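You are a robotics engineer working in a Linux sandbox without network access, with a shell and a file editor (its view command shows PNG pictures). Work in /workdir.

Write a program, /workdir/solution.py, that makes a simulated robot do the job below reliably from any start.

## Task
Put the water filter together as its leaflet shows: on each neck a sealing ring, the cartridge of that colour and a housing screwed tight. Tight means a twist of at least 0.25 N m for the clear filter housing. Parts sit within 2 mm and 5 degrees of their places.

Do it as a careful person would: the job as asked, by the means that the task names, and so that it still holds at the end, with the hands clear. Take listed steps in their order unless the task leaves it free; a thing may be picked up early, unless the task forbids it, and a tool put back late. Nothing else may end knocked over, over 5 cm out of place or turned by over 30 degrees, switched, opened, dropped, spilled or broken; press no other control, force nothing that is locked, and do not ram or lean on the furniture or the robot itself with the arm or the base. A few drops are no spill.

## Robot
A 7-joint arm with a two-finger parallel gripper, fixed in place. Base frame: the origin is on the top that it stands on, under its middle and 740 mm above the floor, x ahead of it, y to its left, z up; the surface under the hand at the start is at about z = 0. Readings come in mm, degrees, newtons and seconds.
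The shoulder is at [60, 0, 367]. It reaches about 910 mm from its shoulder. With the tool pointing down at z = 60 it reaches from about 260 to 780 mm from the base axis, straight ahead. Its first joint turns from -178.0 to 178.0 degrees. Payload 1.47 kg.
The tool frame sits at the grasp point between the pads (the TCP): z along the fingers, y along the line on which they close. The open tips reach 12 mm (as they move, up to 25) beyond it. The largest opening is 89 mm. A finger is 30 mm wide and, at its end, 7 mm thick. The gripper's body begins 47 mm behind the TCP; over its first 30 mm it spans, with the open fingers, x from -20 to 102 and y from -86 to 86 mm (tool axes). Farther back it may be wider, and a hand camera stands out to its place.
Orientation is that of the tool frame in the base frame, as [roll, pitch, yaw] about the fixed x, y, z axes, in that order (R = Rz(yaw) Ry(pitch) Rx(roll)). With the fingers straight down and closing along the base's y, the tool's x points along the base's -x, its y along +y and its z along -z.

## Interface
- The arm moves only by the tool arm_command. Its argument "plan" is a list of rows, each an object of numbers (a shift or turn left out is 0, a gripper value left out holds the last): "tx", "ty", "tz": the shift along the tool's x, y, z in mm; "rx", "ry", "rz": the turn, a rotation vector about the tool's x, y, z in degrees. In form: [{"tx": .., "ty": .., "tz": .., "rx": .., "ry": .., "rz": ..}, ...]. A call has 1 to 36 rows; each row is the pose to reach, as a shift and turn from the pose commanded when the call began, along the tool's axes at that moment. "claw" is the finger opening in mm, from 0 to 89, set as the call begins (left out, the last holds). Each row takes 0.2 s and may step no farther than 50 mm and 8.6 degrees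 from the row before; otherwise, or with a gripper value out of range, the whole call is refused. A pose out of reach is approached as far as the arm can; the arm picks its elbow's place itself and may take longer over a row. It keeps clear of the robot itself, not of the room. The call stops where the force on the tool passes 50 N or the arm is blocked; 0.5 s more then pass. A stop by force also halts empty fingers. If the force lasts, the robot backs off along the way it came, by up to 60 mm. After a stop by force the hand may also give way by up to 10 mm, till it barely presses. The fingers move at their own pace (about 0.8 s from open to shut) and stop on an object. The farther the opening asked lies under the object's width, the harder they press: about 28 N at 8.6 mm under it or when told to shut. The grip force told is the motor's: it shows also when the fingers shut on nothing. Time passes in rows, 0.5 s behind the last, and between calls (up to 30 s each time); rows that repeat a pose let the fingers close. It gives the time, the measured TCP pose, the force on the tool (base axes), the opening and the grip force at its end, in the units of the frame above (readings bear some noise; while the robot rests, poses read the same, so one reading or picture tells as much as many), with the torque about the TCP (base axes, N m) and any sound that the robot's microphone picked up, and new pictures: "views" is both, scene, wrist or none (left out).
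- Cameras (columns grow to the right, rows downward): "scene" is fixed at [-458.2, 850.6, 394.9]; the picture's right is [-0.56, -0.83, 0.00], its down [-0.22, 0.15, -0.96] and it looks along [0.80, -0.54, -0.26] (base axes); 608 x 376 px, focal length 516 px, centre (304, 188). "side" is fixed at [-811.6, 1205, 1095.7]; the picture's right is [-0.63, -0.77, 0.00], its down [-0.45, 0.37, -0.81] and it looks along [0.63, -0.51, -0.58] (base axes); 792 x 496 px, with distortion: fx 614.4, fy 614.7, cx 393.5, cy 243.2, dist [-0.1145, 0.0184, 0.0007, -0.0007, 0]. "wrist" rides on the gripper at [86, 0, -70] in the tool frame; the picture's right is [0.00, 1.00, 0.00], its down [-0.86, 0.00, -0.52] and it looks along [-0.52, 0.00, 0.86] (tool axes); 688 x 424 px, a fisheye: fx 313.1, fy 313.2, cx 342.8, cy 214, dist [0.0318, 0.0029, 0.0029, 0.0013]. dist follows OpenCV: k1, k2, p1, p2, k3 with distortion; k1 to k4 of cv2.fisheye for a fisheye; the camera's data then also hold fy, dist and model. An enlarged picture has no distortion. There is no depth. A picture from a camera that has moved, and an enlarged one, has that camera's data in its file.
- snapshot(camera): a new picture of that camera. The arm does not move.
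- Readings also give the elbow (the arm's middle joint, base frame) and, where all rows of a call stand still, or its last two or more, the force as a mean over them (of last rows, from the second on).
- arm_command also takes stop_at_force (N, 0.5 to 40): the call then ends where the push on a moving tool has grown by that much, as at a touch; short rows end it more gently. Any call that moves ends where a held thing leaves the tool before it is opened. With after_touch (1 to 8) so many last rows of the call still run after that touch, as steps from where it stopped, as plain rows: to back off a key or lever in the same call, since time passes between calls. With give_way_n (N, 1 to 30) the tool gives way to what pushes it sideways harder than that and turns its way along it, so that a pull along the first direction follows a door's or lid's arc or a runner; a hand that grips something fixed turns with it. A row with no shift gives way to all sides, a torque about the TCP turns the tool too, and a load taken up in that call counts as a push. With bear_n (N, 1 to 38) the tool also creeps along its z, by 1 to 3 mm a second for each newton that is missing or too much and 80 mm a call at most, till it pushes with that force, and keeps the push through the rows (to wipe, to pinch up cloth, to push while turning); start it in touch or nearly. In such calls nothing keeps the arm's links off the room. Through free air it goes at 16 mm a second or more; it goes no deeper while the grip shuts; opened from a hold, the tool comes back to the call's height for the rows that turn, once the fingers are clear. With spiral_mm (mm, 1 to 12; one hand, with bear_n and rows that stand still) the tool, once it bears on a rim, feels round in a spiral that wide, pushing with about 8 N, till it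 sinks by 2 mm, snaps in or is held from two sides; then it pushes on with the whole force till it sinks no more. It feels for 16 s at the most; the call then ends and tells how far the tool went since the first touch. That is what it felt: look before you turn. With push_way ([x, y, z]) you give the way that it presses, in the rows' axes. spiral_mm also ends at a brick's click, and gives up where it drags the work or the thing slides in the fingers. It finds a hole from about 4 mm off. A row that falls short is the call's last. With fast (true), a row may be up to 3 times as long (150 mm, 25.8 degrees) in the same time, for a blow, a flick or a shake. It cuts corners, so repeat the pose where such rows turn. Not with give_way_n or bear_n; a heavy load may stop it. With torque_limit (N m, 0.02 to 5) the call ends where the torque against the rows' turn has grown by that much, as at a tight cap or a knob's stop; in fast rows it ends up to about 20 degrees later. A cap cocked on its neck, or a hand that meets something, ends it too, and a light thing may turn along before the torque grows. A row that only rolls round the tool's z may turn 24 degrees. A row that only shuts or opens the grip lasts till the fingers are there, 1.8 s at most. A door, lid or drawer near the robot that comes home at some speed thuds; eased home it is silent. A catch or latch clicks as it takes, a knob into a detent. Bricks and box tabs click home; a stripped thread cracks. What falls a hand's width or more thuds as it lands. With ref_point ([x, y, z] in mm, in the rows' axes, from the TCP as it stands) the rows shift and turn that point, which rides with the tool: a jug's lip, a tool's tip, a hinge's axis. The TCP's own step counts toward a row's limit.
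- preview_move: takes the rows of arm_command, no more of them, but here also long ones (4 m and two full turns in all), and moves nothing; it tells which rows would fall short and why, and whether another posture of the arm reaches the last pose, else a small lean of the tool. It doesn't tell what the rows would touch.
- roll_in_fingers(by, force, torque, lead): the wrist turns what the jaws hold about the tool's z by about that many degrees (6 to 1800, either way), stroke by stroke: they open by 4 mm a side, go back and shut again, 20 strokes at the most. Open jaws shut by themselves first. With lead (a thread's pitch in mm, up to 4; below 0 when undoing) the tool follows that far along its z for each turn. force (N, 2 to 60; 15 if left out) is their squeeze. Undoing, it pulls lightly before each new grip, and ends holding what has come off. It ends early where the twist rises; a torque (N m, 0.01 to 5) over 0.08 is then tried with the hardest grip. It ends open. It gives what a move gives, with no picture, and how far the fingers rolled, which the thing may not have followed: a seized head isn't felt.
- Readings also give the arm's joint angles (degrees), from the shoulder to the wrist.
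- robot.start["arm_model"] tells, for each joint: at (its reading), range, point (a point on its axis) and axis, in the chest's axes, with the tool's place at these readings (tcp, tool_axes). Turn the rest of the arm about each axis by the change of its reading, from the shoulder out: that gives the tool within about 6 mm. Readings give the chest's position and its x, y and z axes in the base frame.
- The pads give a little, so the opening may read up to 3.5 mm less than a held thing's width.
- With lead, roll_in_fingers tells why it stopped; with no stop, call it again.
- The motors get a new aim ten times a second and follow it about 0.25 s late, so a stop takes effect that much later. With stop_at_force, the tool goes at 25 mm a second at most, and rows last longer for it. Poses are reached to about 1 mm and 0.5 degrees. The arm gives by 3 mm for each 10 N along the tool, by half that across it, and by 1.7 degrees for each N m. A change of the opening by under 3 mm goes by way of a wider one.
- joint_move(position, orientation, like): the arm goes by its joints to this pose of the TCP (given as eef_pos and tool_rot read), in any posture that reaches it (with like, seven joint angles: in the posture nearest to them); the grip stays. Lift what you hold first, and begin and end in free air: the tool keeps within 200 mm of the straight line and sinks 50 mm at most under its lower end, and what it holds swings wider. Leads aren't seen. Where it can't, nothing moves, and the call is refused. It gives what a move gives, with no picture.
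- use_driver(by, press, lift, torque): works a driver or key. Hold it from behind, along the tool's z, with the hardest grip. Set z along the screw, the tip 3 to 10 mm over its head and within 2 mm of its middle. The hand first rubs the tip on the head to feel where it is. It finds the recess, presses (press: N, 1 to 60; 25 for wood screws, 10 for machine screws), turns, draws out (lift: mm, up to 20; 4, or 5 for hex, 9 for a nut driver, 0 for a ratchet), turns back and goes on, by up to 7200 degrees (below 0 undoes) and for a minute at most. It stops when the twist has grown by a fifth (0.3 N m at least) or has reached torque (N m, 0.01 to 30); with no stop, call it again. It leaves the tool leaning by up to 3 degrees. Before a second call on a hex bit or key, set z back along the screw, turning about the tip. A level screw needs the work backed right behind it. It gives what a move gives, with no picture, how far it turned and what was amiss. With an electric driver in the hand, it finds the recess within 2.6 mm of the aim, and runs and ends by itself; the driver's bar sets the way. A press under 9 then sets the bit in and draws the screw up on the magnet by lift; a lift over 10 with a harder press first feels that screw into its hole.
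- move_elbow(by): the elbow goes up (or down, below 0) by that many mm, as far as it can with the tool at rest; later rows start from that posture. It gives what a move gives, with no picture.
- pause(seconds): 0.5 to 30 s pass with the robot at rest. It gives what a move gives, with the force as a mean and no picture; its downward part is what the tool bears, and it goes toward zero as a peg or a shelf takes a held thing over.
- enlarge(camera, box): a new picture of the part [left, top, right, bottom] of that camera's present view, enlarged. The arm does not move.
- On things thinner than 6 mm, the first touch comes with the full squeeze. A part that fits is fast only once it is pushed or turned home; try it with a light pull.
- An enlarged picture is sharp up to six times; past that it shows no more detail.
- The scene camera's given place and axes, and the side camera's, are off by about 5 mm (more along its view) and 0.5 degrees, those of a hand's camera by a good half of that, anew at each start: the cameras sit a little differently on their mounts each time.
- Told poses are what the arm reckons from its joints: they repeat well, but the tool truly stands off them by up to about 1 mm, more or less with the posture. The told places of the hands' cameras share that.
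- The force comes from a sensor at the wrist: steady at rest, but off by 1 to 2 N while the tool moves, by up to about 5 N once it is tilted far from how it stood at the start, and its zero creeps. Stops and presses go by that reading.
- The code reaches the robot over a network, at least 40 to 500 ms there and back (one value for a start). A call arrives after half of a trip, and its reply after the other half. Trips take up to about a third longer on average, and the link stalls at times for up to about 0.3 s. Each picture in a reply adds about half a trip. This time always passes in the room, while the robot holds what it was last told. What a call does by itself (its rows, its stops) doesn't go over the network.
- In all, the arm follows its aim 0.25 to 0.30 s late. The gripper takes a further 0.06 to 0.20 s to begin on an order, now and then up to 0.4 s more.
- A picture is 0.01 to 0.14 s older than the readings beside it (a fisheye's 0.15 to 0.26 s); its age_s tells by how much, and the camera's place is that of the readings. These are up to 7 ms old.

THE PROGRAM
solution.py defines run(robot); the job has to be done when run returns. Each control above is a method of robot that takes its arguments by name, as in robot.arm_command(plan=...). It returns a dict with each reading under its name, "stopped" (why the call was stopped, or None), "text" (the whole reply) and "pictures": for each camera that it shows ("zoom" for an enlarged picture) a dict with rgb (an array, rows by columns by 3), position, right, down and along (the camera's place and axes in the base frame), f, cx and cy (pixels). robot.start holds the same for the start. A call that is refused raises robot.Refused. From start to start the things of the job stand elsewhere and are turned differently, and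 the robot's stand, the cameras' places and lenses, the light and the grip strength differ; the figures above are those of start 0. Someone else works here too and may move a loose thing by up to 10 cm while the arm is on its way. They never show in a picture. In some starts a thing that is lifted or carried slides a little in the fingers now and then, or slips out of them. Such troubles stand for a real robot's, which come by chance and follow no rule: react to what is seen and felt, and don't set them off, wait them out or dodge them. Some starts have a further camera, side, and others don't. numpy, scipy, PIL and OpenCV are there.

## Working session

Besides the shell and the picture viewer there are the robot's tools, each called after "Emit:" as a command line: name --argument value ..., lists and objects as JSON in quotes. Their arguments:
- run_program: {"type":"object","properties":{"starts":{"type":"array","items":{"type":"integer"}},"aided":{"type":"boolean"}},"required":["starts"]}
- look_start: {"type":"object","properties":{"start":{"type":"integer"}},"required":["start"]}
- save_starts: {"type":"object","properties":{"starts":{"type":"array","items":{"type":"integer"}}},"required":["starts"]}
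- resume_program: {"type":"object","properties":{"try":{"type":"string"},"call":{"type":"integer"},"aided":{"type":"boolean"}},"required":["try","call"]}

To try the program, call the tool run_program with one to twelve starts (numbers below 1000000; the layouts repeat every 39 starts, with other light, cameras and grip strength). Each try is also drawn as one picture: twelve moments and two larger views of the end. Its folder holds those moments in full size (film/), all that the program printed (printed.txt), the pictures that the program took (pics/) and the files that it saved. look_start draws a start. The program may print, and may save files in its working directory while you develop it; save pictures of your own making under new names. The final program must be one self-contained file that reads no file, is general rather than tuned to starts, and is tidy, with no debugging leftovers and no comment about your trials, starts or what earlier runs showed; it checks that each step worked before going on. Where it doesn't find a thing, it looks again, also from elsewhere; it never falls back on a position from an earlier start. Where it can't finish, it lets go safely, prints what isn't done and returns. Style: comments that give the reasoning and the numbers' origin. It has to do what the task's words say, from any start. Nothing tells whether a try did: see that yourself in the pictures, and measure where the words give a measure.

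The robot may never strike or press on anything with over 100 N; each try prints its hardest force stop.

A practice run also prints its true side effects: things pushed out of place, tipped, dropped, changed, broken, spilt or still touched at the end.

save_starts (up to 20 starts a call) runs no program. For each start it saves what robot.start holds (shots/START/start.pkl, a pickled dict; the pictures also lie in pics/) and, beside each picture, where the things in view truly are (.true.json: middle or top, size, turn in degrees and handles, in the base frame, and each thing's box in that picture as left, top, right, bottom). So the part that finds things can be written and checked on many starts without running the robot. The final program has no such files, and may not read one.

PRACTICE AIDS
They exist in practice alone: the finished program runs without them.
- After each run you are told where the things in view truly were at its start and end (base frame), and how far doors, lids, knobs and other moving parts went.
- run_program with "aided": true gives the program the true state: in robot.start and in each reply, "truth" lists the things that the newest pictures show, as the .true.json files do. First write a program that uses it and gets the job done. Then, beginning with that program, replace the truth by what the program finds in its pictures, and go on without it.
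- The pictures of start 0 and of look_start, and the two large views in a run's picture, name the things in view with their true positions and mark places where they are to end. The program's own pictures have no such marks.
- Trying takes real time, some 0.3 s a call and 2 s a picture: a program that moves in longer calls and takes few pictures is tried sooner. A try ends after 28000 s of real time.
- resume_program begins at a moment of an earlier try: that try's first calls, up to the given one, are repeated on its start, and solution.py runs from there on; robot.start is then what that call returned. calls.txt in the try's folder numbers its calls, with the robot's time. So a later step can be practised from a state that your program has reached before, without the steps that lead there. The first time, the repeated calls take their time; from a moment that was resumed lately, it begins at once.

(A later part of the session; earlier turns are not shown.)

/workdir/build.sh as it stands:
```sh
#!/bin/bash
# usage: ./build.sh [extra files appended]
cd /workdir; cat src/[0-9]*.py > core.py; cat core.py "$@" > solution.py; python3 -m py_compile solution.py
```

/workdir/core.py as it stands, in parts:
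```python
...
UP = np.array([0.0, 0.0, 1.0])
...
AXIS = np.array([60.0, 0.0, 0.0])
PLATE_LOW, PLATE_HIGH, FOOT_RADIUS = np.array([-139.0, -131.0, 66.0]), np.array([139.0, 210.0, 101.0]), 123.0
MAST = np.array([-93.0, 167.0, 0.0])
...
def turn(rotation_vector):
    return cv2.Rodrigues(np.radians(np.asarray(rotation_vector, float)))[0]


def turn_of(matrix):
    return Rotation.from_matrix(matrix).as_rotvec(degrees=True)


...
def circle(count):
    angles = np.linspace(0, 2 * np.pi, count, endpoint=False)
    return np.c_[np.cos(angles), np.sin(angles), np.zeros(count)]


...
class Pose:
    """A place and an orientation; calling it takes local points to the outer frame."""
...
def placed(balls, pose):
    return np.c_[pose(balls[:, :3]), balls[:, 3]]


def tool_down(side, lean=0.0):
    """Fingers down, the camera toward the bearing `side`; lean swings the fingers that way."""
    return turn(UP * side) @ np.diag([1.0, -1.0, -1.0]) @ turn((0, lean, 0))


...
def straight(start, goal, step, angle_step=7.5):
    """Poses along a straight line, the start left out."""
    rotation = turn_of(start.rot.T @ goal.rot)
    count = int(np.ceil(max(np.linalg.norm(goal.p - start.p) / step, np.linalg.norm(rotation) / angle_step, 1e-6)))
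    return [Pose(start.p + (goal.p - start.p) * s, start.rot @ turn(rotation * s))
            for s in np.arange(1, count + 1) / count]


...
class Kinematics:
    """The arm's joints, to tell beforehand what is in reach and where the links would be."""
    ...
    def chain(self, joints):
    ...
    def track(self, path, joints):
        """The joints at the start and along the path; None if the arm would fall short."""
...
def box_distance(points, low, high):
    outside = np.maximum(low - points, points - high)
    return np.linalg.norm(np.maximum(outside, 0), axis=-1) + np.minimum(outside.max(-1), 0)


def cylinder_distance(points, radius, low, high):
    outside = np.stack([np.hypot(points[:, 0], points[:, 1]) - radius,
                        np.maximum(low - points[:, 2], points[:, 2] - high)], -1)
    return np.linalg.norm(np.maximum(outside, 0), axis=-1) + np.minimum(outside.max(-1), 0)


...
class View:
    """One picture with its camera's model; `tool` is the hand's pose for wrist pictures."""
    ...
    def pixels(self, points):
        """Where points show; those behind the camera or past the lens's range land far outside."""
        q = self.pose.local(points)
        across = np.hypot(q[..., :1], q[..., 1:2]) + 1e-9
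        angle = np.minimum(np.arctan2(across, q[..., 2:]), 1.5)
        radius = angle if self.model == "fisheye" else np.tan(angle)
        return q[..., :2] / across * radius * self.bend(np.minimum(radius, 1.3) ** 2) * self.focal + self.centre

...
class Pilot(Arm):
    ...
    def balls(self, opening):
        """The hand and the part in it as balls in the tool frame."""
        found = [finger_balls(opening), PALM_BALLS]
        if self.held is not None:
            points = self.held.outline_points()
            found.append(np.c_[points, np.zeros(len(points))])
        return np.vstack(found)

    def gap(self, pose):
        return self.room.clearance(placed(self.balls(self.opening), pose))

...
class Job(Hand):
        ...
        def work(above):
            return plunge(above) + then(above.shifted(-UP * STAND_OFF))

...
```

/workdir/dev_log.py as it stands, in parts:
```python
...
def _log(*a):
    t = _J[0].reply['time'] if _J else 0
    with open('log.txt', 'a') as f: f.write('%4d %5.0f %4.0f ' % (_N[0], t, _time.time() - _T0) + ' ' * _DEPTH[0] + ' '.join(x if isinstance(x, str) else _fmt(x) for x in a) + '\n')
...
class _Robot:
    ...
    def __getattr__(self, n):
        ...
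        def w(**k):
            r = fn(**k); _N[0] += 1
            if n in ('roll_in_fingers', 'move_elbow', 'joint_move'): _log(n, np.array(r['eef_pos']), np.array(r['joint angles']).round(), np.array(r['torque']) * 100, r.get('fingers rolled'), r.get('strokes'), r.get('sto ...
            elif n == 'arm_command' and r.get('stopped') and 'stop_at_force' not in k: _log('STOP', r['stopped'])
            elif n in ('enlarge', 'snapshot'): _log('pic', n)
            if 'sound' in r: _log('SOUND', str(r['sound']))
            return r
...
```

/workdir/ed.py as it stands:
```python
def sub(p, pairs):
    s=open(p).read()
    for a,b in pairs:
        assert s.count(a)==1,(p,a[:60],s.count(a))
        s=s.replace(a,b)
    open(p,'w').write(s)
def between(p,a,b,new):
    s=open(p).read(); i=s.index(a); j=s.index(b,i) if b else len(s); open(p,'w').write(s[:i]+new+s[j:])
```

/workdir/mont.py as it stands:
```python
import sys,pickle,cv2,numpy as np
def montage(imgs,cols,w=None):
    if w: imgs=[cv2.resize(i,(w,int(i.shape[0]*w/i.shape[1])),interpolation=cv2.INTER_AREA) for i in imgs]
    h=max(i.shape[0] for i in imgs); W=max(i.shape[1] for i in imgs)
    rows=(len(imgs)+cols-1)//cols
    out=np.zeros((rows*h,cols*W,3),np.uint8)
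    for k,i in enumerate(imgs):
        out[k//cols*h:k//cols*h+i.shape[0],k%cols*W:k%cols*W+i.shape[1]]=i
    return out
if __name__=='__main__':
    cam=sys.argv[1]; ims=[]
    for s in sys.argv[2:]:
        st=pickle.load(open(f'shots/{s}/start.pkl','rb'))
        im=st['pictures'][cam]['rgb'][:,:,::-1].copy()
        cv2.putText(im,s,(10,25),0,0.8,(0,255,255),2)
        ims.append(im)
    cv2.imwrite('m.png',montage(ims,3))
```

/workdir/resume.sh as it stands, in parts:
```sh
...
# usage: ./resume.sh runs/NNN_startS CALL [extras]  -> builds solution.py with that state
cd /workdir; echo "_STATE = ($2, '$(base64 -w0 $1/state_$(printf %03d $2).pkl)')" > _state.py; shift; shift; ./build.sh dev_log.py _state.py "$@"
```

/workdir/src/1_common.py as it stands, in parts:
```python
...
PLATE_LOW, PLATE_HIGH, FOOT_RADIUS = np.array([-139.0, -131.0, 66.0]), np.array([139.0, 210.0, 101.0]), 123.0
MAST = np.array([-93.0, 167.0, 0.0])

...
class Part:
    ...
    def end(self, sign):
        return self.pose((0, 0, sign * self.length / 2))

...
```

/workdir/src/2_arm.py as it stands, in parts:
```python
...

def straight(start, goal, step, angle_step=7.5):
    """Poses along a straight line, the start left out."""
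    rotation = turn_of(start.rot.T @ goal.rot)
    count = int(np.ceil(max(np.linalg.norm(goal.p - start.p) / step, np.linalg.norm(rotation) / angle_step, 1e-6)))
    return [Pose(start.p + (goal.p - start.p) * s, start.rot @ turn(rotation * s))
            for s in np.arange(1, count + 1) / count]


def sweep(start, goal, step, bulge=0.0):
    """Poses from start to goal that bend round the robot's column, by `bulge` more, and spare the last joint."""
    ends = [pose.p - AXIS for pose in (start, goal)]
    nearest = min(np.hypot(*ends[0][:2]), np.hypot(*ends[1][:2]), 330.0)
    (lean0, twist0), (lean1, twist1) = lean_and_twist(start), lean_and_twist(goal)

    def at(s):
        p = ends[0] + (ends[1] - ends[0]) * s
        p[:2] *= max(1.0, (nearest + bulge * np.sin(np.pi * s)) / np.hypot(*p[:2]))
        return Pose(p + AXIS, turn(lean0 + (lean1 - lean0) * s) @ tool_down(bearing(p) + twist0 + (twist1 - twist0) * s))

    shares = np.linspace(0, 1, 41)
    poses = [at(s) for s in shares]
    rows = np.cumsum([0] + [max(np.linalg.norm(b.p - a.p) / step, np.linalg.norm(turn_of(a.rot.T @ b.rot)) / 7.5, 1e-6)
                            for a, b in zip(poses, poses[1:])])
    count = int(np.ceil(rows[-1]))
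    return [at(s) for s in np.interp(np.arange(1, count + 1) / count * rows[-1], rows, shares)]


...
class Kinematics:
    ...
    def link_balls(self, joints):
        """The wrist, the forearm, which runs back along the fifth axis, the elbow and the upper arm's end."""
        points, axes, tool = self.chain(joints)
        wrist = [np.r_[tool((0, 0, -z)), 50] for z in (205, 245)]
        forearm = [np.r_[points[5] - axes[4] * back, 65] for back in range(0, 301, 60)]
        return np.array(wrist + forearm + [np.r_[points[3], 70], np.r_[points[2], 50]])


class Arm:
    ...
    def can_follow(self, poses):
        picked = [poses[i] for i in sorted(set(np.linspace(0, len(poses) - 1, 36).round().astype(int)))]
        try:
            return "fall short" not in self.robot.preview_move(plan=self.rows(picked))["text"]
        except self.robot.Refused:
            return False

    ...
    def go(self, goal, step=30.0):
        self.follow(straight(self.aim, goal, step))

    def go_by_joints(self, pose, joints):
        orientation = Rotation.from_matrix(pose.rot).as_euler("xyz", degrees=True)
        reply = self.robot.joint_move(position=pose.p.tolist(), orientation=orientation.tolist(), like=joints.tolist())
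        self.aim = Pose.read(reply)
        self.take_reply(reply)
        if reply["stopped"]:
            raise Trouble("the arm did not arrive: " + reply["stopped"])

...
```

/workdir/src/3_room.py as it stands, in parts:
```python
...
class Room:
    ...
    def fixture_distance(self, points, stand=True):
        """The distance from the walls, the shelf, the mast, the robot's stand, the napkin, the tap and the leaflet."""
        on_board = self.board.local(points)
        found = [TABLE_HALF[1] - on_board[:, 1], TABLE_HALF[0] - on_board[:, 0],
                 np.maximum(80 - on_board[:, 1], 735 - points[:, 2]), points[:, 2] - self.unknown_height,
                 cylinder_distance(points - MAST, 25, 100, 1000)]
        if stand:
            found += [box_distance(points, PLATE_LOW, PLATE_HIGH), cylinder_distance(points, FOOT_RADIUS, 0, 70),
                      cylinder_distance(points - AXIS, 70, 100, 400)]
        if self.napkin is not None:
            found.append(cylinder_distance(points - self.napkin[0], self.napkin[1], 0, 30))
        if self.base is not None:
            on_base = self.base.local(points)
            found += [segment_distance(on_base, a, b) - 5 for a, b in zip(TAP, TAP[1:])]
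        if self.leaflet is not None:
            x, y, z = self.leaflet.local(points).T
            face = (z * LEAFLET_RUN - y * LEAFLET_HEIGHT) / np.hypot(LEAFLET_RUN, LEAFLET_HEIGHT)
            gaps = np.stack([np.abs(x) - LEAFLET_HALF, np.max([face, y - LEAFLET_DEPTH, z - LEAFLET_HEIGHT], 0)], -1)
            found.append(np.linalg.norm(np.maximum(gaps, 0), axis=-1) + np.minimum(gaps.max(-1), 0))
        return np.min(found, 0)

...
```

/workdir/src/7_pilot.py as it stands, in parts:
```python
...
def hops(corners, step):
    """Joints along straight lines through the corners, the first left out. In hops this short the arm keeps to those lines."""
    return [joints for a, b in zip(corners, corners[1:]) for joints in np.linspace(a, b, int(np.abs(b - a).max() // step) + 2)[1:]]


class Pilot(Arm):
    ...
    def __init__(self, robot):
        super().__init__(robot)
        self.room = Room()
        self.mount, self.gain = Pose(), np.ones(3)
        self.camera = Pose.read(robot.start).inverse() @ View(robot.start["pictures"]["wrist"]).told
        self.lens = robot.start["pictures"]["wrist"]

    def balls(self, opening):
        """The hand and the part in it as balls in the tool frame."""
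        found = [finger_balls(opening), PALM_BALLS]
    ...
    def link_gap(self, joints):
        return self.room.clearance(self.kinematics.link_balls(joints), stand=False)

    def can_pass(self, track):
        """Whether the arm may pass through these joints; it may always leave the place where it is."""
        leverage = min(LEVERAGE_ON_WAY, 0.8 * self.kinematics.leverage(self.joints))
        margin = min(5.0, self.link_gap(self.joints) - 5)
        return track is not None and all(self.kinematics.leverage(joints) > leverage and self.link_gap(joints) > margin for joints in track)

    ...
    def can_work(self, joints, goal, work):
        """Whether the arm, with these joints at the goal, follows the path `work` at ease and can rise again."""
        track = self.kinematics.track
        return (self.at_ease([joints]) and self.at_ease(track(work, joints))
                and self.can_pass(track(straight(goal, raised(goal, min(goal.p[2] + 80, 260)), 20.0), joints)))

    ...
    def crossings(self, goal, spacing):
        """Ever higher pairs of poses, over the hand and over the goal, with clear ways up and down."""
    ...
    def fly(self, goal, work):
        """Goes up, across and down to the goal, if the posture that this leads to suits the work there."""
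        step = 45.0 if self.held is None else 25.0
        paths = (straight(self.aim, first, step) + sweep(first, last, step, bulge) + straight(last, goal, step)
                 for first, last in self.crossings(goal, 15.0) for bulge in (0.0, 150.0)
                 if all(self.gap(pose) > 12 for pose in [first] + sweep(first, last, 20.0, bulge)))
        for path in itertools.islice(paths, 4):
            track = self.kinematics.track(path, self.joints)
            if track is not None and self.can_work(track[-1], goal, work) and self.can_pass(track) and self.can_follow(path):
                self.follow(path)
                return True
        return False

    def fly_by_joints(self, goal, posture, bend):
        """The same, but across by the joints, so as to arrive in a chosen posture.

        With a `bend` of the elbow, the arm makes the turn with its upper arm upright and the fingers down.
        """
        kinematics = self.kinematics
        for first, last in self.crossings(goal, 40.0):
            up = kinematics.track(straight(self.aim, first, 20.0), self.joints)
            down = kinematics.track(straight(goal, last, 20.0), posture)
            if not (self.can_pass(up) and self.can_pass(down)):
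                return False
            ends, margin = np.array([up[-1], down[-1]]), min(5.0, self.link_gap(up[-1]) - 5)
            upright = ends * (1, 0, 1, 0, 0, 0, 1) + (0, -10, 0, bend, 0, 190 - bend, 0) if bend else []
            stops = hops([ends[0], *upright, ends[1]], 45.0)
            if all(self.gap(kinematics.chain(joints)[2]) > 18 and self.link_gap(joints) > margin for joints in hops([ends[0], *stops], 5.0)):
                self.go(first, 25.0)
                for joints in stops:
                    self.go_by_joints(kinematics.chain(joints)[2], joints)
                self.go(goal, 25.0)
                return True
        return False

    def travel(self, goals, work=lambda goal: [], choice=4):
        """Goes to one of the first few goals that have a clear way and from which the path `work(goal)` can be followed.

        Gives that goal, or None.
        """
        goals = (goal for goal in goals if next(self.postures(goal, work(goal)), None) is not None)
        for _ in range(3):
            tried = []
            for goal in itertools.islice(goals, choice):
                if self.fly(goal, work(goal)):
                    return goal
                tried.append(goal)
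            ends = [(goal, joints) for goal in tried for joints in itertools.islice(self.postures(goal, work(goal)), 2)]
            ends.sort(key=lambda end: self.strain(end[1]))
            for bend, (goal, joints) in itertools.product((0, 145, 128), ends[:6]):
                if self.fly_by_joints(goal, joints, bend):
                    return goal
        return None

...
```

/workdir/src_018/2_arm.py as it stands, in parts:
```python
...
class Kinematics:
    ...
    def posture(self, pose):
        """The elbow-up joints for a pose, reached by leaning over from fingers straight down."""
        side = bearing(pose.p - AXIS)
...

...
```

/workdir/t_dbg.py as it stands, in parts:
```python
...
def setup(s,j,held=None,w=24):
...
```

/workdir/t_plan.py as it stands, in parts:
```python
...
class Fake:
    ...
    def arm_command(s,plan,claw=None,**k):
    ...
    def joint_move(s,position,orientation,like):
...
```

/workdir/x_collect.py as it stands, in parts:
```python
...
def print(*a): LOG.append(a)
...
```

Emit:
resume_program --try "023_start12" --call 18

```text
start 12: the program ran to its end; ended at 72 s after 37 calls; force stops 0; side effects: none; picture: runs/024_start12/film.png
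truly, at the start (base frame, mm): red sealing ring middle [293.0, 32.0, 22.0], turned 45.0 degrees; white filter cartridge middle [172.0, -343.0, 52.0], turned -85.0 degrees; red sealing ring middle [360.0, -35.0, 22.0], turned 45.0 degrees; black filter cartridge middle [-38.0, -377.0, 52.0], turned -146.0 degrees; red sealing ring middle [427.0, -102.0, 22.0], turned 45.0 degrees; orange filter cartridge middle [105.0, -462.0, 52.0], turned 69.0 degrees; clear filter housing middle [483.0, -36.0, 63.0], turned 75.0 degrees; clear filter housing middle [390.0, 61.0, 63.0], turned -141.0 degrees; clear filter housing middle [310.0, 181.0, 51.0], turned -15.0 degrees; filter leaflet middle [368.0, -406.0, 133.0], turned -136.0 degrees; green parts board middle [208.0, -187.0, 10.0], turned -135.0 degrees; filter base middle [151.0, -150.0, 79.0], turned -135.0 degrees
truly, at the end (base frame, mm): red sealing ring middle [293.0, 32.0, 22.0], turned 45.0 degrees; white filter cartridge middle [172.0, -343.0, 52.0], turned -85.0 degrees; red sealing ring middle [360.0, -35.0, 22.0], turned 45.0 degrees; black filter cartridge middle [-38.0, -377.0, 52.0], turned -146.0 degrees; red sealing ring middle [427.0, -102.0, 22.0], turned 45.0 degrees; orange filter cartridge middle [105.0, -462.0, 52.0], turned 69.0 degrees; clear filter housing middle [483.0, -36.0, 63.0], turned 75.0 degrees; clear filter housing middle [390.0, 61.0, 63.0], turned -141.0 degrees; clear filter housing middle [310.0, 181.0, 51.0], turned -15.0 degrees; filter leaflet middle [368.0, -406.0, 133.0], turned -136.0 degrees; green parts board middle [208.0, -187.0, 10.0], turned -135.0 degrees; filter base middle [151.0, -150.0, 79.0], turned -135.0 degrees; red napkin middle [560.0, 189.0, 15.0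], its own corners [[622.0, 182.0, 1.0], [623.0, 106.0, 1.0], [456.0, 153.0, 6.0], [575.0, 319.0, 1.0]], 35% lying open
model True [-75.7, -10.1, -2.3, 128.1, -0.6, 61.9, -13.4]
-100 [True, (-20, True, 3, (200, 184)), (-28, True, 4, (186, 180)), (-36, True, 1, (180, 183)), (-44, True, 1, (182, 191)), (-52, True, 1, (190, 202)), (-60, True, 2, (201, 214))]
-76 [True, (-20, True, 0, (183, 146)), (-28, True, 0, (153, 124)), (-36, True, 2, (128, 111)), (-44, False, 0, (113, 108))]
-55 [True, (-20, True, 1, (176, 128)), (-28, True, 1, (137, 92)), (-36, True, 0, (99, 60)), (-44, True, 0, (66, 36)), (-52, False, 0, (39, 30))]
-35 [True, (-20, True, 1, (177, 130)), (-28, True, 1, (139, 97)), (-36, True, 1, (104, 69)), (-44, True, 1, (74, 52)), (-52, True, 0, (54, 50)), (-60, True, 0, (49, 59))]
-15 [True, (-20, True, 0, (186, 152)), (-28, True, 0, (157, 133)), (-36, True, 0, (136, 123)), (-44, True, 0, (124, 122)), (-52, True, 0, (122, 128)), (-60, True, 0, (127, 137))]
```

```bash
cd /workdir && export OMP_NUM_THREADS=1 OPENBLAS_NUM_THREADS=1 && cat > t_mast.py <<'E'
import sys,json,glob
from core import *
from mont import montage
def load(f):
    d=json.load(open(f.replace('.png','.json'))); d['rgb']=cv2.imread(f)[...,::-1].copy(); return d
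ims=[]
for s,c in ((12,'side'),(18,'scene'),(17,'scene'),(0,'side'),(0,'scene'),(21,'side')):
    f=f'shots/{s}/pics/000_{c}.png'; d=load(f); v=View(d); im=(255*(cv2.imread(f)/255.)**0.6).astype(np.uint8)
    for p in v.pixels(MAST+UP*np.arange(100,1101,50)[:,None]):
        if abs(p).max()<2000: cv2.circle(im,tuple(p.astype(int)),2,(0,0,255),-1)
    ims.append(im)
cv2.imwrite('m.png',montage(ims,3,560))
E
python3 t_mast.py; ls runs/024_start12/film
```

```text
00_0s.png
01_8s.png
02_14s.png
03_25s.png
04_30s.png
05_35s.png
06_41s.png
07_46s.png
08_52s.png
09_64s.png
10_69s.png
11_72s.png
```

View /workdir/m.png

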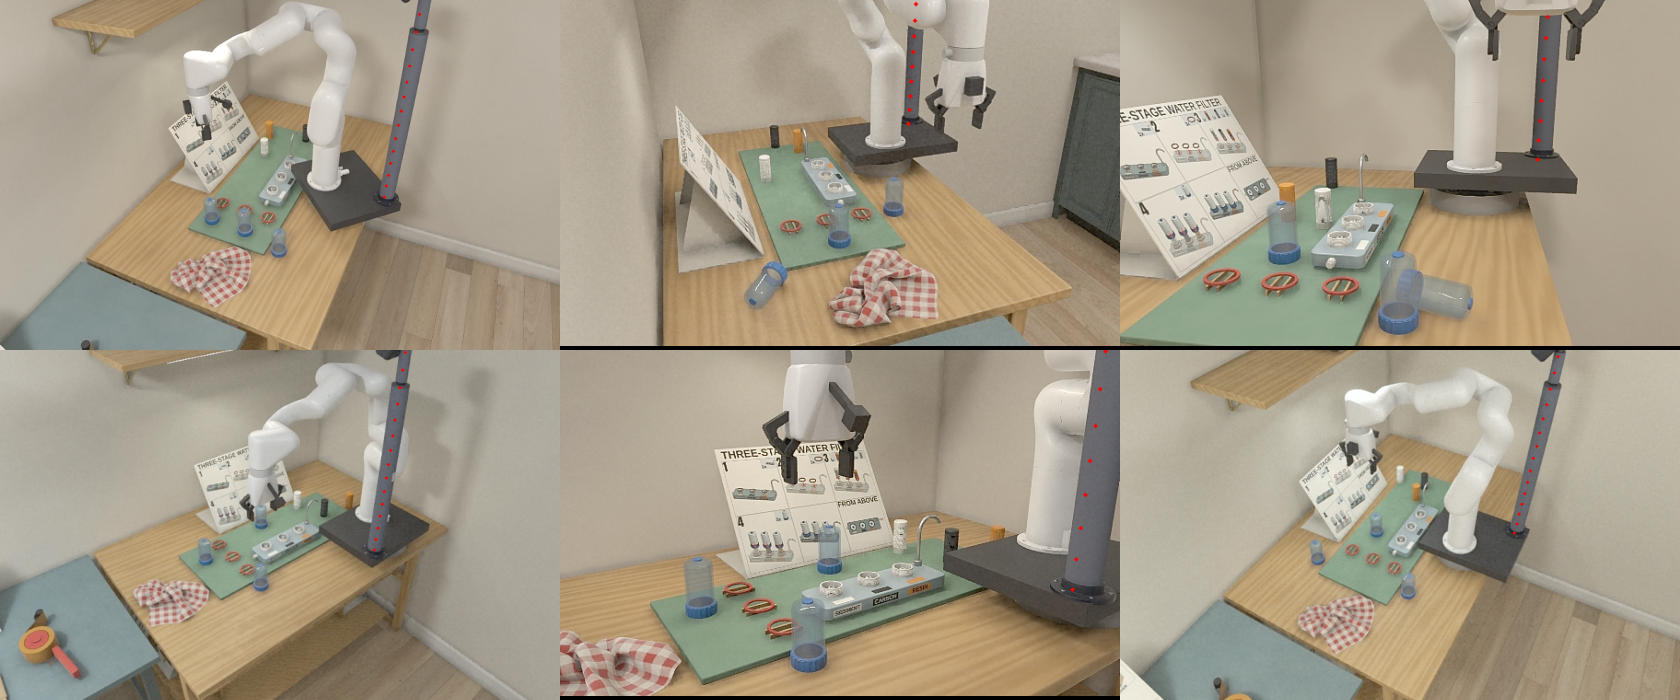

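```bash
cd /workdir && export OMP_NUM_THREADS=1 OPENBLAS_NUM_THREADS=1 && cat > x_jm.py <<'E'

def run(robot):
    np.set_printoptions(suppress=True, precision=0, linewidth=200)
    K = Kinematics(_MODEL); J = [np.array(robot.start['joint angles'])]
    def jm(j):
        j = np.array(j, float); P = K.chain(j)[2]
        try:
            r = robot.joint_move(position=P.p.tolist(), orientation=Rotation.from_matrix(P.rot).as_euler('xyz', degrees=True).tolist(), like=j.tolist())
            J[0] = np.array(r['joint angles']); return True
        except robot.Refused as e:
            return False
    def to(P):
        j = K.track(straight(K.chain(J[0])[2], P, 20.), J[0])[-1]; return jm(j)
    robot.arm_command(plan=[{}], claw=11.)
    print(jm([-45, -10, 0, 128, 0, 62, 0]), jm([-15, -10, 0, 128, 0, 62, 0]))
    out = []
    for z in (250, 150, 80, 60, 50, 42, 36, 30):
        out.append((z, to(Pose((575, -130, z), tool_down(-15)))))
        if not out[-1][1]: break
    print('table', out); to(Pose((575, -130, 200), tool_down(-15)))
    print(jm([-15, -10, 0, 128, 0, 62, 0]), jm([-45, 0, 25, 135, 40, 30, 0]), jm([-75, 15, 50, 140, 80, -10, 20]), jm([-105, 30, 70, 145, 125, -45, 40]))
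    out = []
    for p in ((214, -204, 200), (214, -204, 130), (160, -195, 130), (131, -179, 160), (131, -179, 140), (131, -179, 125), (131, -179, 110), (131, -179, 101), (131, -179, 92)):
        out.append((p, to(Pose(p, tool_down(135))), J[0].round().tolist()))
    for o in out: print(o)
E
./build.sh x_model.py x_jm.py; python3 - <<'E'
from t_dbg import *
job=setup(12,[-20,-20,0,150,0,40,0]); K=job.kinematics
for j in ([-116,30,76,151,120,-33,34],[-133,22,80,160,123,-27,75],[-75,15,50,140,80,-10,20],[-45,0,25,135,40,30,0],[-105,30,70,145,125,-45,40]):
    P=K.chain(np.array(j,float))[2]; print(P.p,P.yaw,P.z*57,job.gap(P))
E
```

```text
[ 213. -210.  110.] 157.95847826860185 [  3.  -1. -57.] 50.00133200066052
[ 131. -194.  103.] 104.99512043932057 [ -0.  -1. -57.] 21.58753052883695
[ 451. -281.  182.] -129.64068822297105 [ 27. -13. -49.] -3.8000733116606606
[ 539. -135.  263.] -54.055148894096 [ 25.  11. -50.] 74.26866798055484
[ 202. -219.  131.] 150.32961680512818 [ -8.  -3. -56.] 68.6191348156153
```

```bash
cd /workdir && export OMP_NUM_THREADS=1 OPENBLAS_NUM_THREADS=1 && python3 - <<'E'
from ed import *
between('x_jm.py',"    print(jm([-15, -10, 0, 128, 0, 62, 0]), jm([-45, 0",None,"""    print([jm(j) for j in ([-15, -10, 0, 128, 0, 62, 0], [21,-43,7,162,7,42,-6], [27,-45,-17,162,47,10,34], [31,-45,-40,164,85,-21,77], [38,-44,-65,163,128,-53,112])])
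    out = []
    for p in ((160, -190, 170), (160, -190, 130), (160, -190, 110), (160, -190, 95), (131, -190, 160), (131, -190, 130), (131, -190, 115), (131, -190, 101), (131, -179, 160), (131, -179, 140), (131, -179, 125), (131, -179, 110), (131, -179, 101)):
        out.append((p, to(Pose(p, tool_down(105))), J[0].round().tolist()))
    for o in out: print(o)
""")
E
./build.sh x_model.py x_jm.py; python3 - <<'E'
from t_dbg import *
job=setup(12,[-20,-20,0,150,0,40,0],w=11); K=job.kinematics
for p in ((160, -190, 170), (160, -190, 130), (160, -190, 110), (160, -190, 95), (131, -190, 160), (131, -190, 130), (131, -190, 115), (131, -190, 101), (131, -179, 160), (131, -179, 140), (131, -179, 125), (131, -179, 110), (131, -179, 101)):
    P=Pose(p,tool_down(105)); b=placed(job.balls(11),P); print(p,round(job.gap(P)),'plate',round((box_distance(b[:,:3],PLATE_LOW,PLATE_HIGH)-b[:,3]).min()),'col',round((cylinder_distance(b[:,:3]-AXIS,50,100,400)-b[:,3]).min()))
E
```

```text
(160, -190, 170) 37 plate 66 col 57
(160, -190, 130) 37 plate 48 col 57
(160, -190, 110) 32 plate 48 col 57
(160, -190, 95) 19 plate 48 col 57
(131, -190, 160) 22 plate 56 col 42
(131, -190, 130) 22 plate 43 col 42
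(131, -190, 115) 22 plate 42 col 42
(131, -190, 101) 20 plate 42 col 42
(131, -179, 160) 12 plate 48 col 32
(131, -179, 140) 12 plate 35 col 32
(131, -179, 125) 12 plate 31 col 32
(131, -179, 110) 12 plate 31 col 32
(131, -179, 101) 12 plate 31 col 32
```

Emit:
resume_program --try "023_start12" --call 18

```text
start 12: the program ran to its end; ended at 62 s after 30 calls; force stops 0; side effects: none; picture: runs/025_start12/film.png
truly, at the start (base frame, mm): red sealing ring middle [293.0, 32.0, 22.0], turned 45.0 degrees; white filter cartridge middle [172.0, -343.0, 52.0], turned -85.0 degrees; red sealing ring middle [360.0, -35.0, 22.0], turned 45.0 degrees; black filter cartridge middle [-38.0, -377.0, 52.0], turned -146.0 degrees; red sealing ring middle [427.0, -102.0, 22.0], turned 45.0 degrees; orange filter cartridge middle [105.0, -462.0, 52.0], turned 69.0 degrees; clear filter housing middle [483.0, -36.0, 63.0], turned 75.0 degrees; clear filter housing middle [390.0, 61.0, 63.0], turned -141.0 degrees; clear filter housing middle [310.0, 181.0, 51.0], turned -15.0 degrees; filter leaflet middle [368.0, -406.0, 133.0], turned -136.0 degrees; green parts board middle [208.0, -187.0, 10.0], turned -135.0 degrees; filter base middle [151.0, -150.0, 79.0], turned -135.0 degrees
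truly, at the end (base frame, mm): red sealing ring middle [293.0, 32.0, 22.0], turned 45.0 degrees; white filter cartridge middle [172.0, -343.0, 52.0], turned -85.0 degrees; red sealing ring middle [360.0, -35.0, 22.0], turned 45.0 degrees; black filter cartridge middle [-38.0, -377.0, 52.0], turned -146.0 degrees; red sealing ring middle [427.0, -102.0, 22.0], turned 45.0 degrees; orange filter cartridge middle [105.0, -462.0, 52.0], turned 69.0 degrees; clear filter housing middle [483.0, -36.0, 63.0], turned 75.0 degrees; clear filter housing middle [390.0, 61.0, 63.0], turned -141.0 degrees; clear filter housing middle [310.0, 181.0, 51.0], turned -15.0 degrees; filter base middle [151.0, -150.0, 79.0], turned -135.0 degrees; green parts board middle [208.0, -187.0, 10.0], turned -135.0 degrees; filter leaflet middle [368.0, -406.0, 133.0], turned -136.0 degrees
True True
table [(250, True), (150, True), (80, True), (60, True), (50, True), (42, True), (36, True), (30, True)]
[True, True, True, True, True]
((160, -190, 170), True, [35.0, -45.0, -76.0, 157.0, 122.0, -54.0, 82.0])
((160, -190, 130), True, [42.0, -38.0, -86.0, 159.0, 117.0, -44.0, 86.0])
((160, -190, 110), True, [48.0, -34.0, -94.0, 160.0, 114.0, -38.0, 89.0])
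((160, -190, 95), True, [54.0, -32.0, -100.0, 160.0, 111.0, -34.0, 93.0])
((131, -190, 160), True, [25.0, -40.0, -75.0, 160.0, 125.0, -48.0, 73.0])
((131, -190, 130), True, [32.0, -33.0, -84.0, 160.0, 122.0, -39.0, 76.0])
((131, -190, 115), True, [38.0, -30.0, -90.0, 161.0, 120.0, -34.0, 78.0])
((131, -190, 101), True, [43.0, -28.0, -96.0, 162.0, 116.0, -31.0, 81.0])
((131, -179, 160), True, [21.0, -33.0, -71.0, 160.0, 131.0, -43.0, 68.0])
((131, -179, 140), True, [26.0, -28.0, -77.0, 161.0, 130.0, -37.0, 69.0])
((131, -179, 125), True, [32.0, -25.0, -84.0, 161.0, 128.0, -32.0, 71.0])
((131, -179, 110), True, [39.0, -23.0, -91.0, 162.0, 125.0, -28.0, 74.0])
((131, -179, 101), True, [45.0, -22.0, -96.0, 162.0, 123.0, -26.0, 77.0])
```

```bash
cd /workdir && export OMP_NUM_THREADS=1 OPENBLAS_NUM_THREADS=1 && cat p1.txt | tail -n +12 | cut -c1-330; python3 - <<'E'
from ed import *
sub('src/1_common.py',[("MAST = np.array([-93.0, 167.0, 0.0])","MAST = np.array([-96.0, 178.0, 0.0])")])
sub('src/3_room.py',[("cylinder_distance(points - MAST, 25, 100, 1000)","cylinder_distance(points - MAST, 27, 100, 1200)")])
sub('src/2_arm.py',[('''the elbow and the upper arm's end."""''','''the elbow with its motor on the right, and the upper arm's end."""'''),
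("[np.r_[points[3], 70], np.r_[points[2], 50]]","[np.r_[points[3], 58], np.r_[points[3] - axes[3] * 55, 52], np.r_[points[2], 45]]")])
between('src/7_pilot.py','    def fly_by_joints(','    def travel(','''    def joint_route(self, goal, posture, bend):
        """A clear way to a chosen posture at the goal: a pose to rise to, and joints to pass through from there; or None.

        With a `bend` of the elbow, the arm makes the turn with its upper arm upright and the fingers down.
        """
        kinematics = self.kinematics
        for first, last in self.crossings(goal, 40.0):
            up = kinematics.track(straight(self.aim, first, 20.0), self.joints)
            down = kinematics.track(straight(goal, last, 20.0), posture)
            if not (self.can_pass(up) and self.can_pass(down)):
                break
            ends, margin = np.array([up[-1], down[-1]]), min(5.0, self.link_gap(up[-1]) - 5)
            upright = ends * (1, 0, 1, 0, 0, 0, 1) + (0, -10, 0, bend, 0, 190 - bend, 0) if bend else []
            stops = hops([ends[0], *upright, ends[1]], 45.0)
            if (all(np.abs(joints - other).max() > 10 for joints in stops for other in self.refused) and last.p[2] > goal.p[2] + 20
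                    and all(self.gap(kinematics.chain(joints)[2]) > 18 and self.link_gap(joints) > margin
                            for joints in hops([ends[0], *stops], 5.0))):
                return first, stops
        return None

    def fly_by_joints(self, goal, work, posture, bend):
        """Like `fly`, but across by the joints, so as to arrive in a chosen posture."""
        route = self.joint_route(goal, posture, bend)
        if route is None:
            return False
        self.go(route[0], 25.0)
        for joints in route[1]:
            try:
                self.go_by_joints(self.kinematics.chain(joints)[2], joints)
            except self.robot.Refused:
                self.refused.append(joints)
                return self.fly(goal, work)
        self.go(goal, 25.0)
        return True

''')
sub('src/7_pilot.py',[("self.fly_by_joints(goal, joints, bend)","self.fly_by_joints(goal, work(goal), joints, bend)"),
(" and last.p[2] > goal.p[2] + 20\n","\n                    and (self.held is None or last.p[2] > goal.p[2] + 20)\n"),
("""        self.lens = robot.start["pictures"]["wrist"]
""","""        self.lens = robot.start["pictures"]["wrist"]
        # Postures to which the robot has found no way.
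        self.refused = []
""")])
sub('dev_log.py',[("            r = fn(**k); _N[0] += 1\n","            try: r = fn(**k)\n            except self.Refused as e:\n                _log('REFUSED', n, str(e)[:80], np.array(k.get('like', [])).round(), np.array(k.get('position', [])).round()); raise\n            _N[0] += 1\n")])
E
./build.sh dev_log.py; timeout 500 python3 t_plan.py 12 | cut -c1-250; tail -5 runs/023_start12/calls.txt; ls runs/023_start12/*.pkl
```

```text
   J7! [ 19. -45. -85. 159. 114. -51.  66.]
   J7! [ 20. -47. -85. 159. 113. -52.  67.]
   J7! [ 20. -49. -85. 159. 112. -54.  69.]
   J7! [ 19. -45. -85. 159. 114. -51.  66.]
29 0 t577 calls 239 pics 54 sets 2 blind 1 detours 17 hops 47 lev 25 jump 15 short 0 cpu 68 
30 0 t558 calls 233 pics 51 sets 1 blind 0 detours 18 hops 55 lev 40 jump 12 short 0 cpu 61 
15 0 t561 calls 218 pics 55 sets 2 blind 0 detours 11 hops 35 lev 23 jump 31 short 0 cpu 40 
18 0 t565 calls 232 pics 55 sets 2 blind 0 detours 16 hops 44 lev 29 jump 18 short 0 cpu 43 
0 0 t480 calls 173 pics 47 sets 0 blind 0 detours 5 hops 19 lev 26 jump 17 short 0 cpu 21 
   J7! [146. -44. -84. 159. 115. -50.  73.]
4 0 t595 calls 219 pics 59 sets 3 blind 0 detours 8 hops 24 lev 24 jump 27 short 0 cpu 62 
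10 0 t467 calls 162 pics 47 sets 0 blind 0 detours 3 hops 10 lev 32 jump 18 short 0 cpu 12 
36 0 t555 calls 250 pics 51 sets 1 blind 0 detours 19 hops 71 lev 33 jump 21 short 0 cpu 51 
3 0 t477 calls 167 pics 47 sets 0 blind 0 detours 4 hops 14 lev 29 jump 32 short 0 cpu 21 
5 0 t555 calls 189 pics 58 sets 3 blind 1 detours 1 hops 3 lev 27 jump 44 short 0 cpu 18 
8 0 t477 calls 165 pics 47 sets 0 blind 0 detours 4 hops 12 lev 32 jump 18 short 0 cpu 15 
9 0 t538 calls 185 pics 55 sets 2 blind 0 detours 4 hops 10 lev 27 jump 22 short 0 cpu 13 
11 0 t484 calls 173 pics 47 sets 0 blind 0 detours 5 hops 18 lev 30 jump 15 short 0 cpu 24 
12 0 t564 calls 252 pics 47 sets 0 blind 0 detours 21 hops 73 lev 24 jump 34 short 0 cpu 72 
166 254.3 s arm_command
167 256.1 s arm_command
168 257.7 s arm_command
169 259.4 s arm_command
170 260.5 s arm_command
runs/023_start12/state_065.pkl
runs/023_start12/state_093.pkl
runs/023_start12/state_116.pkl
```

```bash
cd /workdir && export OMP_NUM_THREADS=1 OPENBLAS_NUM_THREADS=1 && python3 - <<'E'
from ed import *
between('src/2_arm.py','def straight(','def sweep(','''def divide(start, goal, count):
    """At least `count` poses along a straight line, the start left out."""
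    rotation, count = turn_of(start.rot.T @ goal.rot), max(1, int(np.ceil(count)))
    return [Pose(start.p + (goal.p - start.p) * s, start.rot @ turn(rotation * s)) for s in np.arange(1, count + 1) / count]


def straight(start, goal, step):
    """The same with steps of `step` mm and 7.5 degrees at most; a row may turn 8.6."""
    return divide(start, goal, max(np.linalg.norm(goal.p - start.p) / step, np.linalg.norm(turn_of(start.rot.T @ goal.rot)) / 7.5))


''')
sub('src/7_pilot.py',[("""            track = self.kinematics.track(path, self.joints)
            if track is not None and self.can_work(track[-1], goal, work) and self.can_pass(track) and self.can_follow(path):
""","""            track = self.kinematics.track(path, self.joints)
            if track is None or not self.can_work(track[-1], goal, work):
                continue
            # Where the joints have far to go, the rows are made shorter.
            changes = np.abs(np.diff(track, axis=0)).max(1)
            path = [pose for a, b, change in zip([self.aim] + path, path, changes) for pose in divide(a, b, change / 12)]
            track = self.kinematics.track(path, self.joints)
            if self.can_pass(track) and self.can_work(track[-1], goal, work) and self.can_follow(path):
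""")])
E
grep -n "angle_step\|straight(.*,.*,.*,.*)" src/*.py | grep -v "def " | cut -c1-160 | head -20; ./build.sh dev_log.py; timeout 500 python3 t_plan.py 5 | cut -c1-250
```

```text
src/2_arm.py:269:        return self.send(straight(self.aim, goal, 4.0) + [goal], stop_at_force=force) is not None
src/7_pilot.py:79:                and self.can_pass(track(straight(goal, raised(goal, min(goal.p[2] + 80, 260)), 20.0), joints)))
src/7_pilot.py:98:            if all(self.gap(pose) >= margin for end, margin in ends for pose in straight(end, raised(end, height), 15.0)):
src/7_pilot.py:104:        paths = (straight(self.aim, first, step) + sweep(first, last, step, bulge) + straight(last, goal, step)
src/7_pilot.py:127:            up = kinematics.track(straight(self.aim, first, 20.0), self.joints)
src/7_pilot.py:128:            down = kinematics.track(straight(goal, last, 20.0), posture)
src/9_job.py:142:        if self.travel(goals, lambda goal: straight(goal, goal.shifted(UP * (lowest - bottom - 4)), 10.0), 8) is None:
src/9_job.py:244:            back += straight(back[-1], Pose(np.r_[grip.p[:2], self.aim.p[2]], grip.rot), 10.0)
5 0 t531 calls 184 pics 55 sets 3 blind 2 detours 3 hops 8 lev 21 jump 13 short 0 cpu 25  FAIL[ring 2: the camera can't get to the ring (array([ 530., -374.,   22.]), array([ 0.,  0., 57.]), 601)]
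```

Emit:
run_program --starts '[13]'

```text
start 13: the program ran to its end; ended at 1483 s after 1024 calls; force stops 0; side effects: none; picture: runs/026_start13/film.png
truly, at the start (base frame, mm): red sealing ring middle [293.0, 32.0, 22.0], turned 45.0 degrees; white filter cartridge middle [-71.0, -395.0, 52.0], turned -125.0 degrees; red sealing ring middle [360.0, -35.0, 22.0], turned 45.0 degrees; black filter cartridge middle [95.0, -334.0, 52.0], turned 52.0 degrees; red sealing ring middle [427.0, -102.0, 22.0], turned 45.0 degrees; orange filter cartridge middle [256.0, -293.0, 52.0], turned -53.0 degrees; clear filter housing middle [350.0, 128.0, 63.0], turned -114.0 degrees; clear filter housing middle [611.0, -133.0, 25.0], turned -133.0 degrees; clear filter housing middle [312.0, -198.0, 63.0], turned -33.0 degrees; green parts board middle [208.0, -187.0, 10.0], turned -135.0 degrees; filter leaflet middle [370.0, -409.0, 133.0], turned -132.0 degrees; red napkin middle [560.0, 189.0, 15.0], its own corners [[622.0, 182.0, 1.0], [623.0, 106.0, 1.0], [456.0, 153.0, 6.0], [575.0, 319.0, 1.0]], 35% lying open; filter base middle [151.0, -150.0, 79.0], turned -135.0 degrees
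truly, at the end (base frame, mm): red sealing ring middle [236.0, -74.0, 42.0], turned -150.0 degrees; white filter cartridge middle [237.0, -74.0, 80.0], turned 124.0 degrees; red sealing ring middle [177.0, -134.0, 42.0], turned -26.0 degrees; black filter cartridge middle [83.0, -375.0, 28.0], turned 59.0 degrees; red sealing ring middle [115.0, -194.0, 42.0], turned -89.0 degrees; orange filter cartridge middle [256.0, -293.0, 52.0], turned -53.0 degrees; clear filter housing middle [350.0, 128.0, 63.0], turned -114.0 degrees; clear filter housing middle [611.0, -133.0, 25.0], turned -133.0 degrees; clear filter housing middle [313.0, -198.0, 63.0], turned -33.0 degrees; filter base middle [151.0, -150.0, 79.0], turned -135.0 degrees; green parts board middle [208.0, -187.0, 10.0], turned -135.0 degrees; filter leaflet middle [370.0, -409.0, 133.0], turned -132.0 degrees
Looking again, because the arm did not arrive: it fell short
Looking again, because the black cartridge slipped out of the fingers
Looking again, because there is no free spot for the black cartridge
Looking again, because there is no free spot for the black cartridge
Looking again, because there is no free spot for the black cartridge
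Looking again, because there is no free spot for the black cartridge
Looking again, because there is no free spot for the black cartridge
Looking again, because there is no free spot for the black cartridge
Looking again, because there is no free spot for the black cartridge
Not done: the housing of neck 1 from the inlet
Not done: the cartridge of neck 2 from the inlet
Not done: the housing of neck 2 from the inlet
Not done: the cartridge of neck 3 from the inlet
Not done: the housing of neck 3 from the inlet
```

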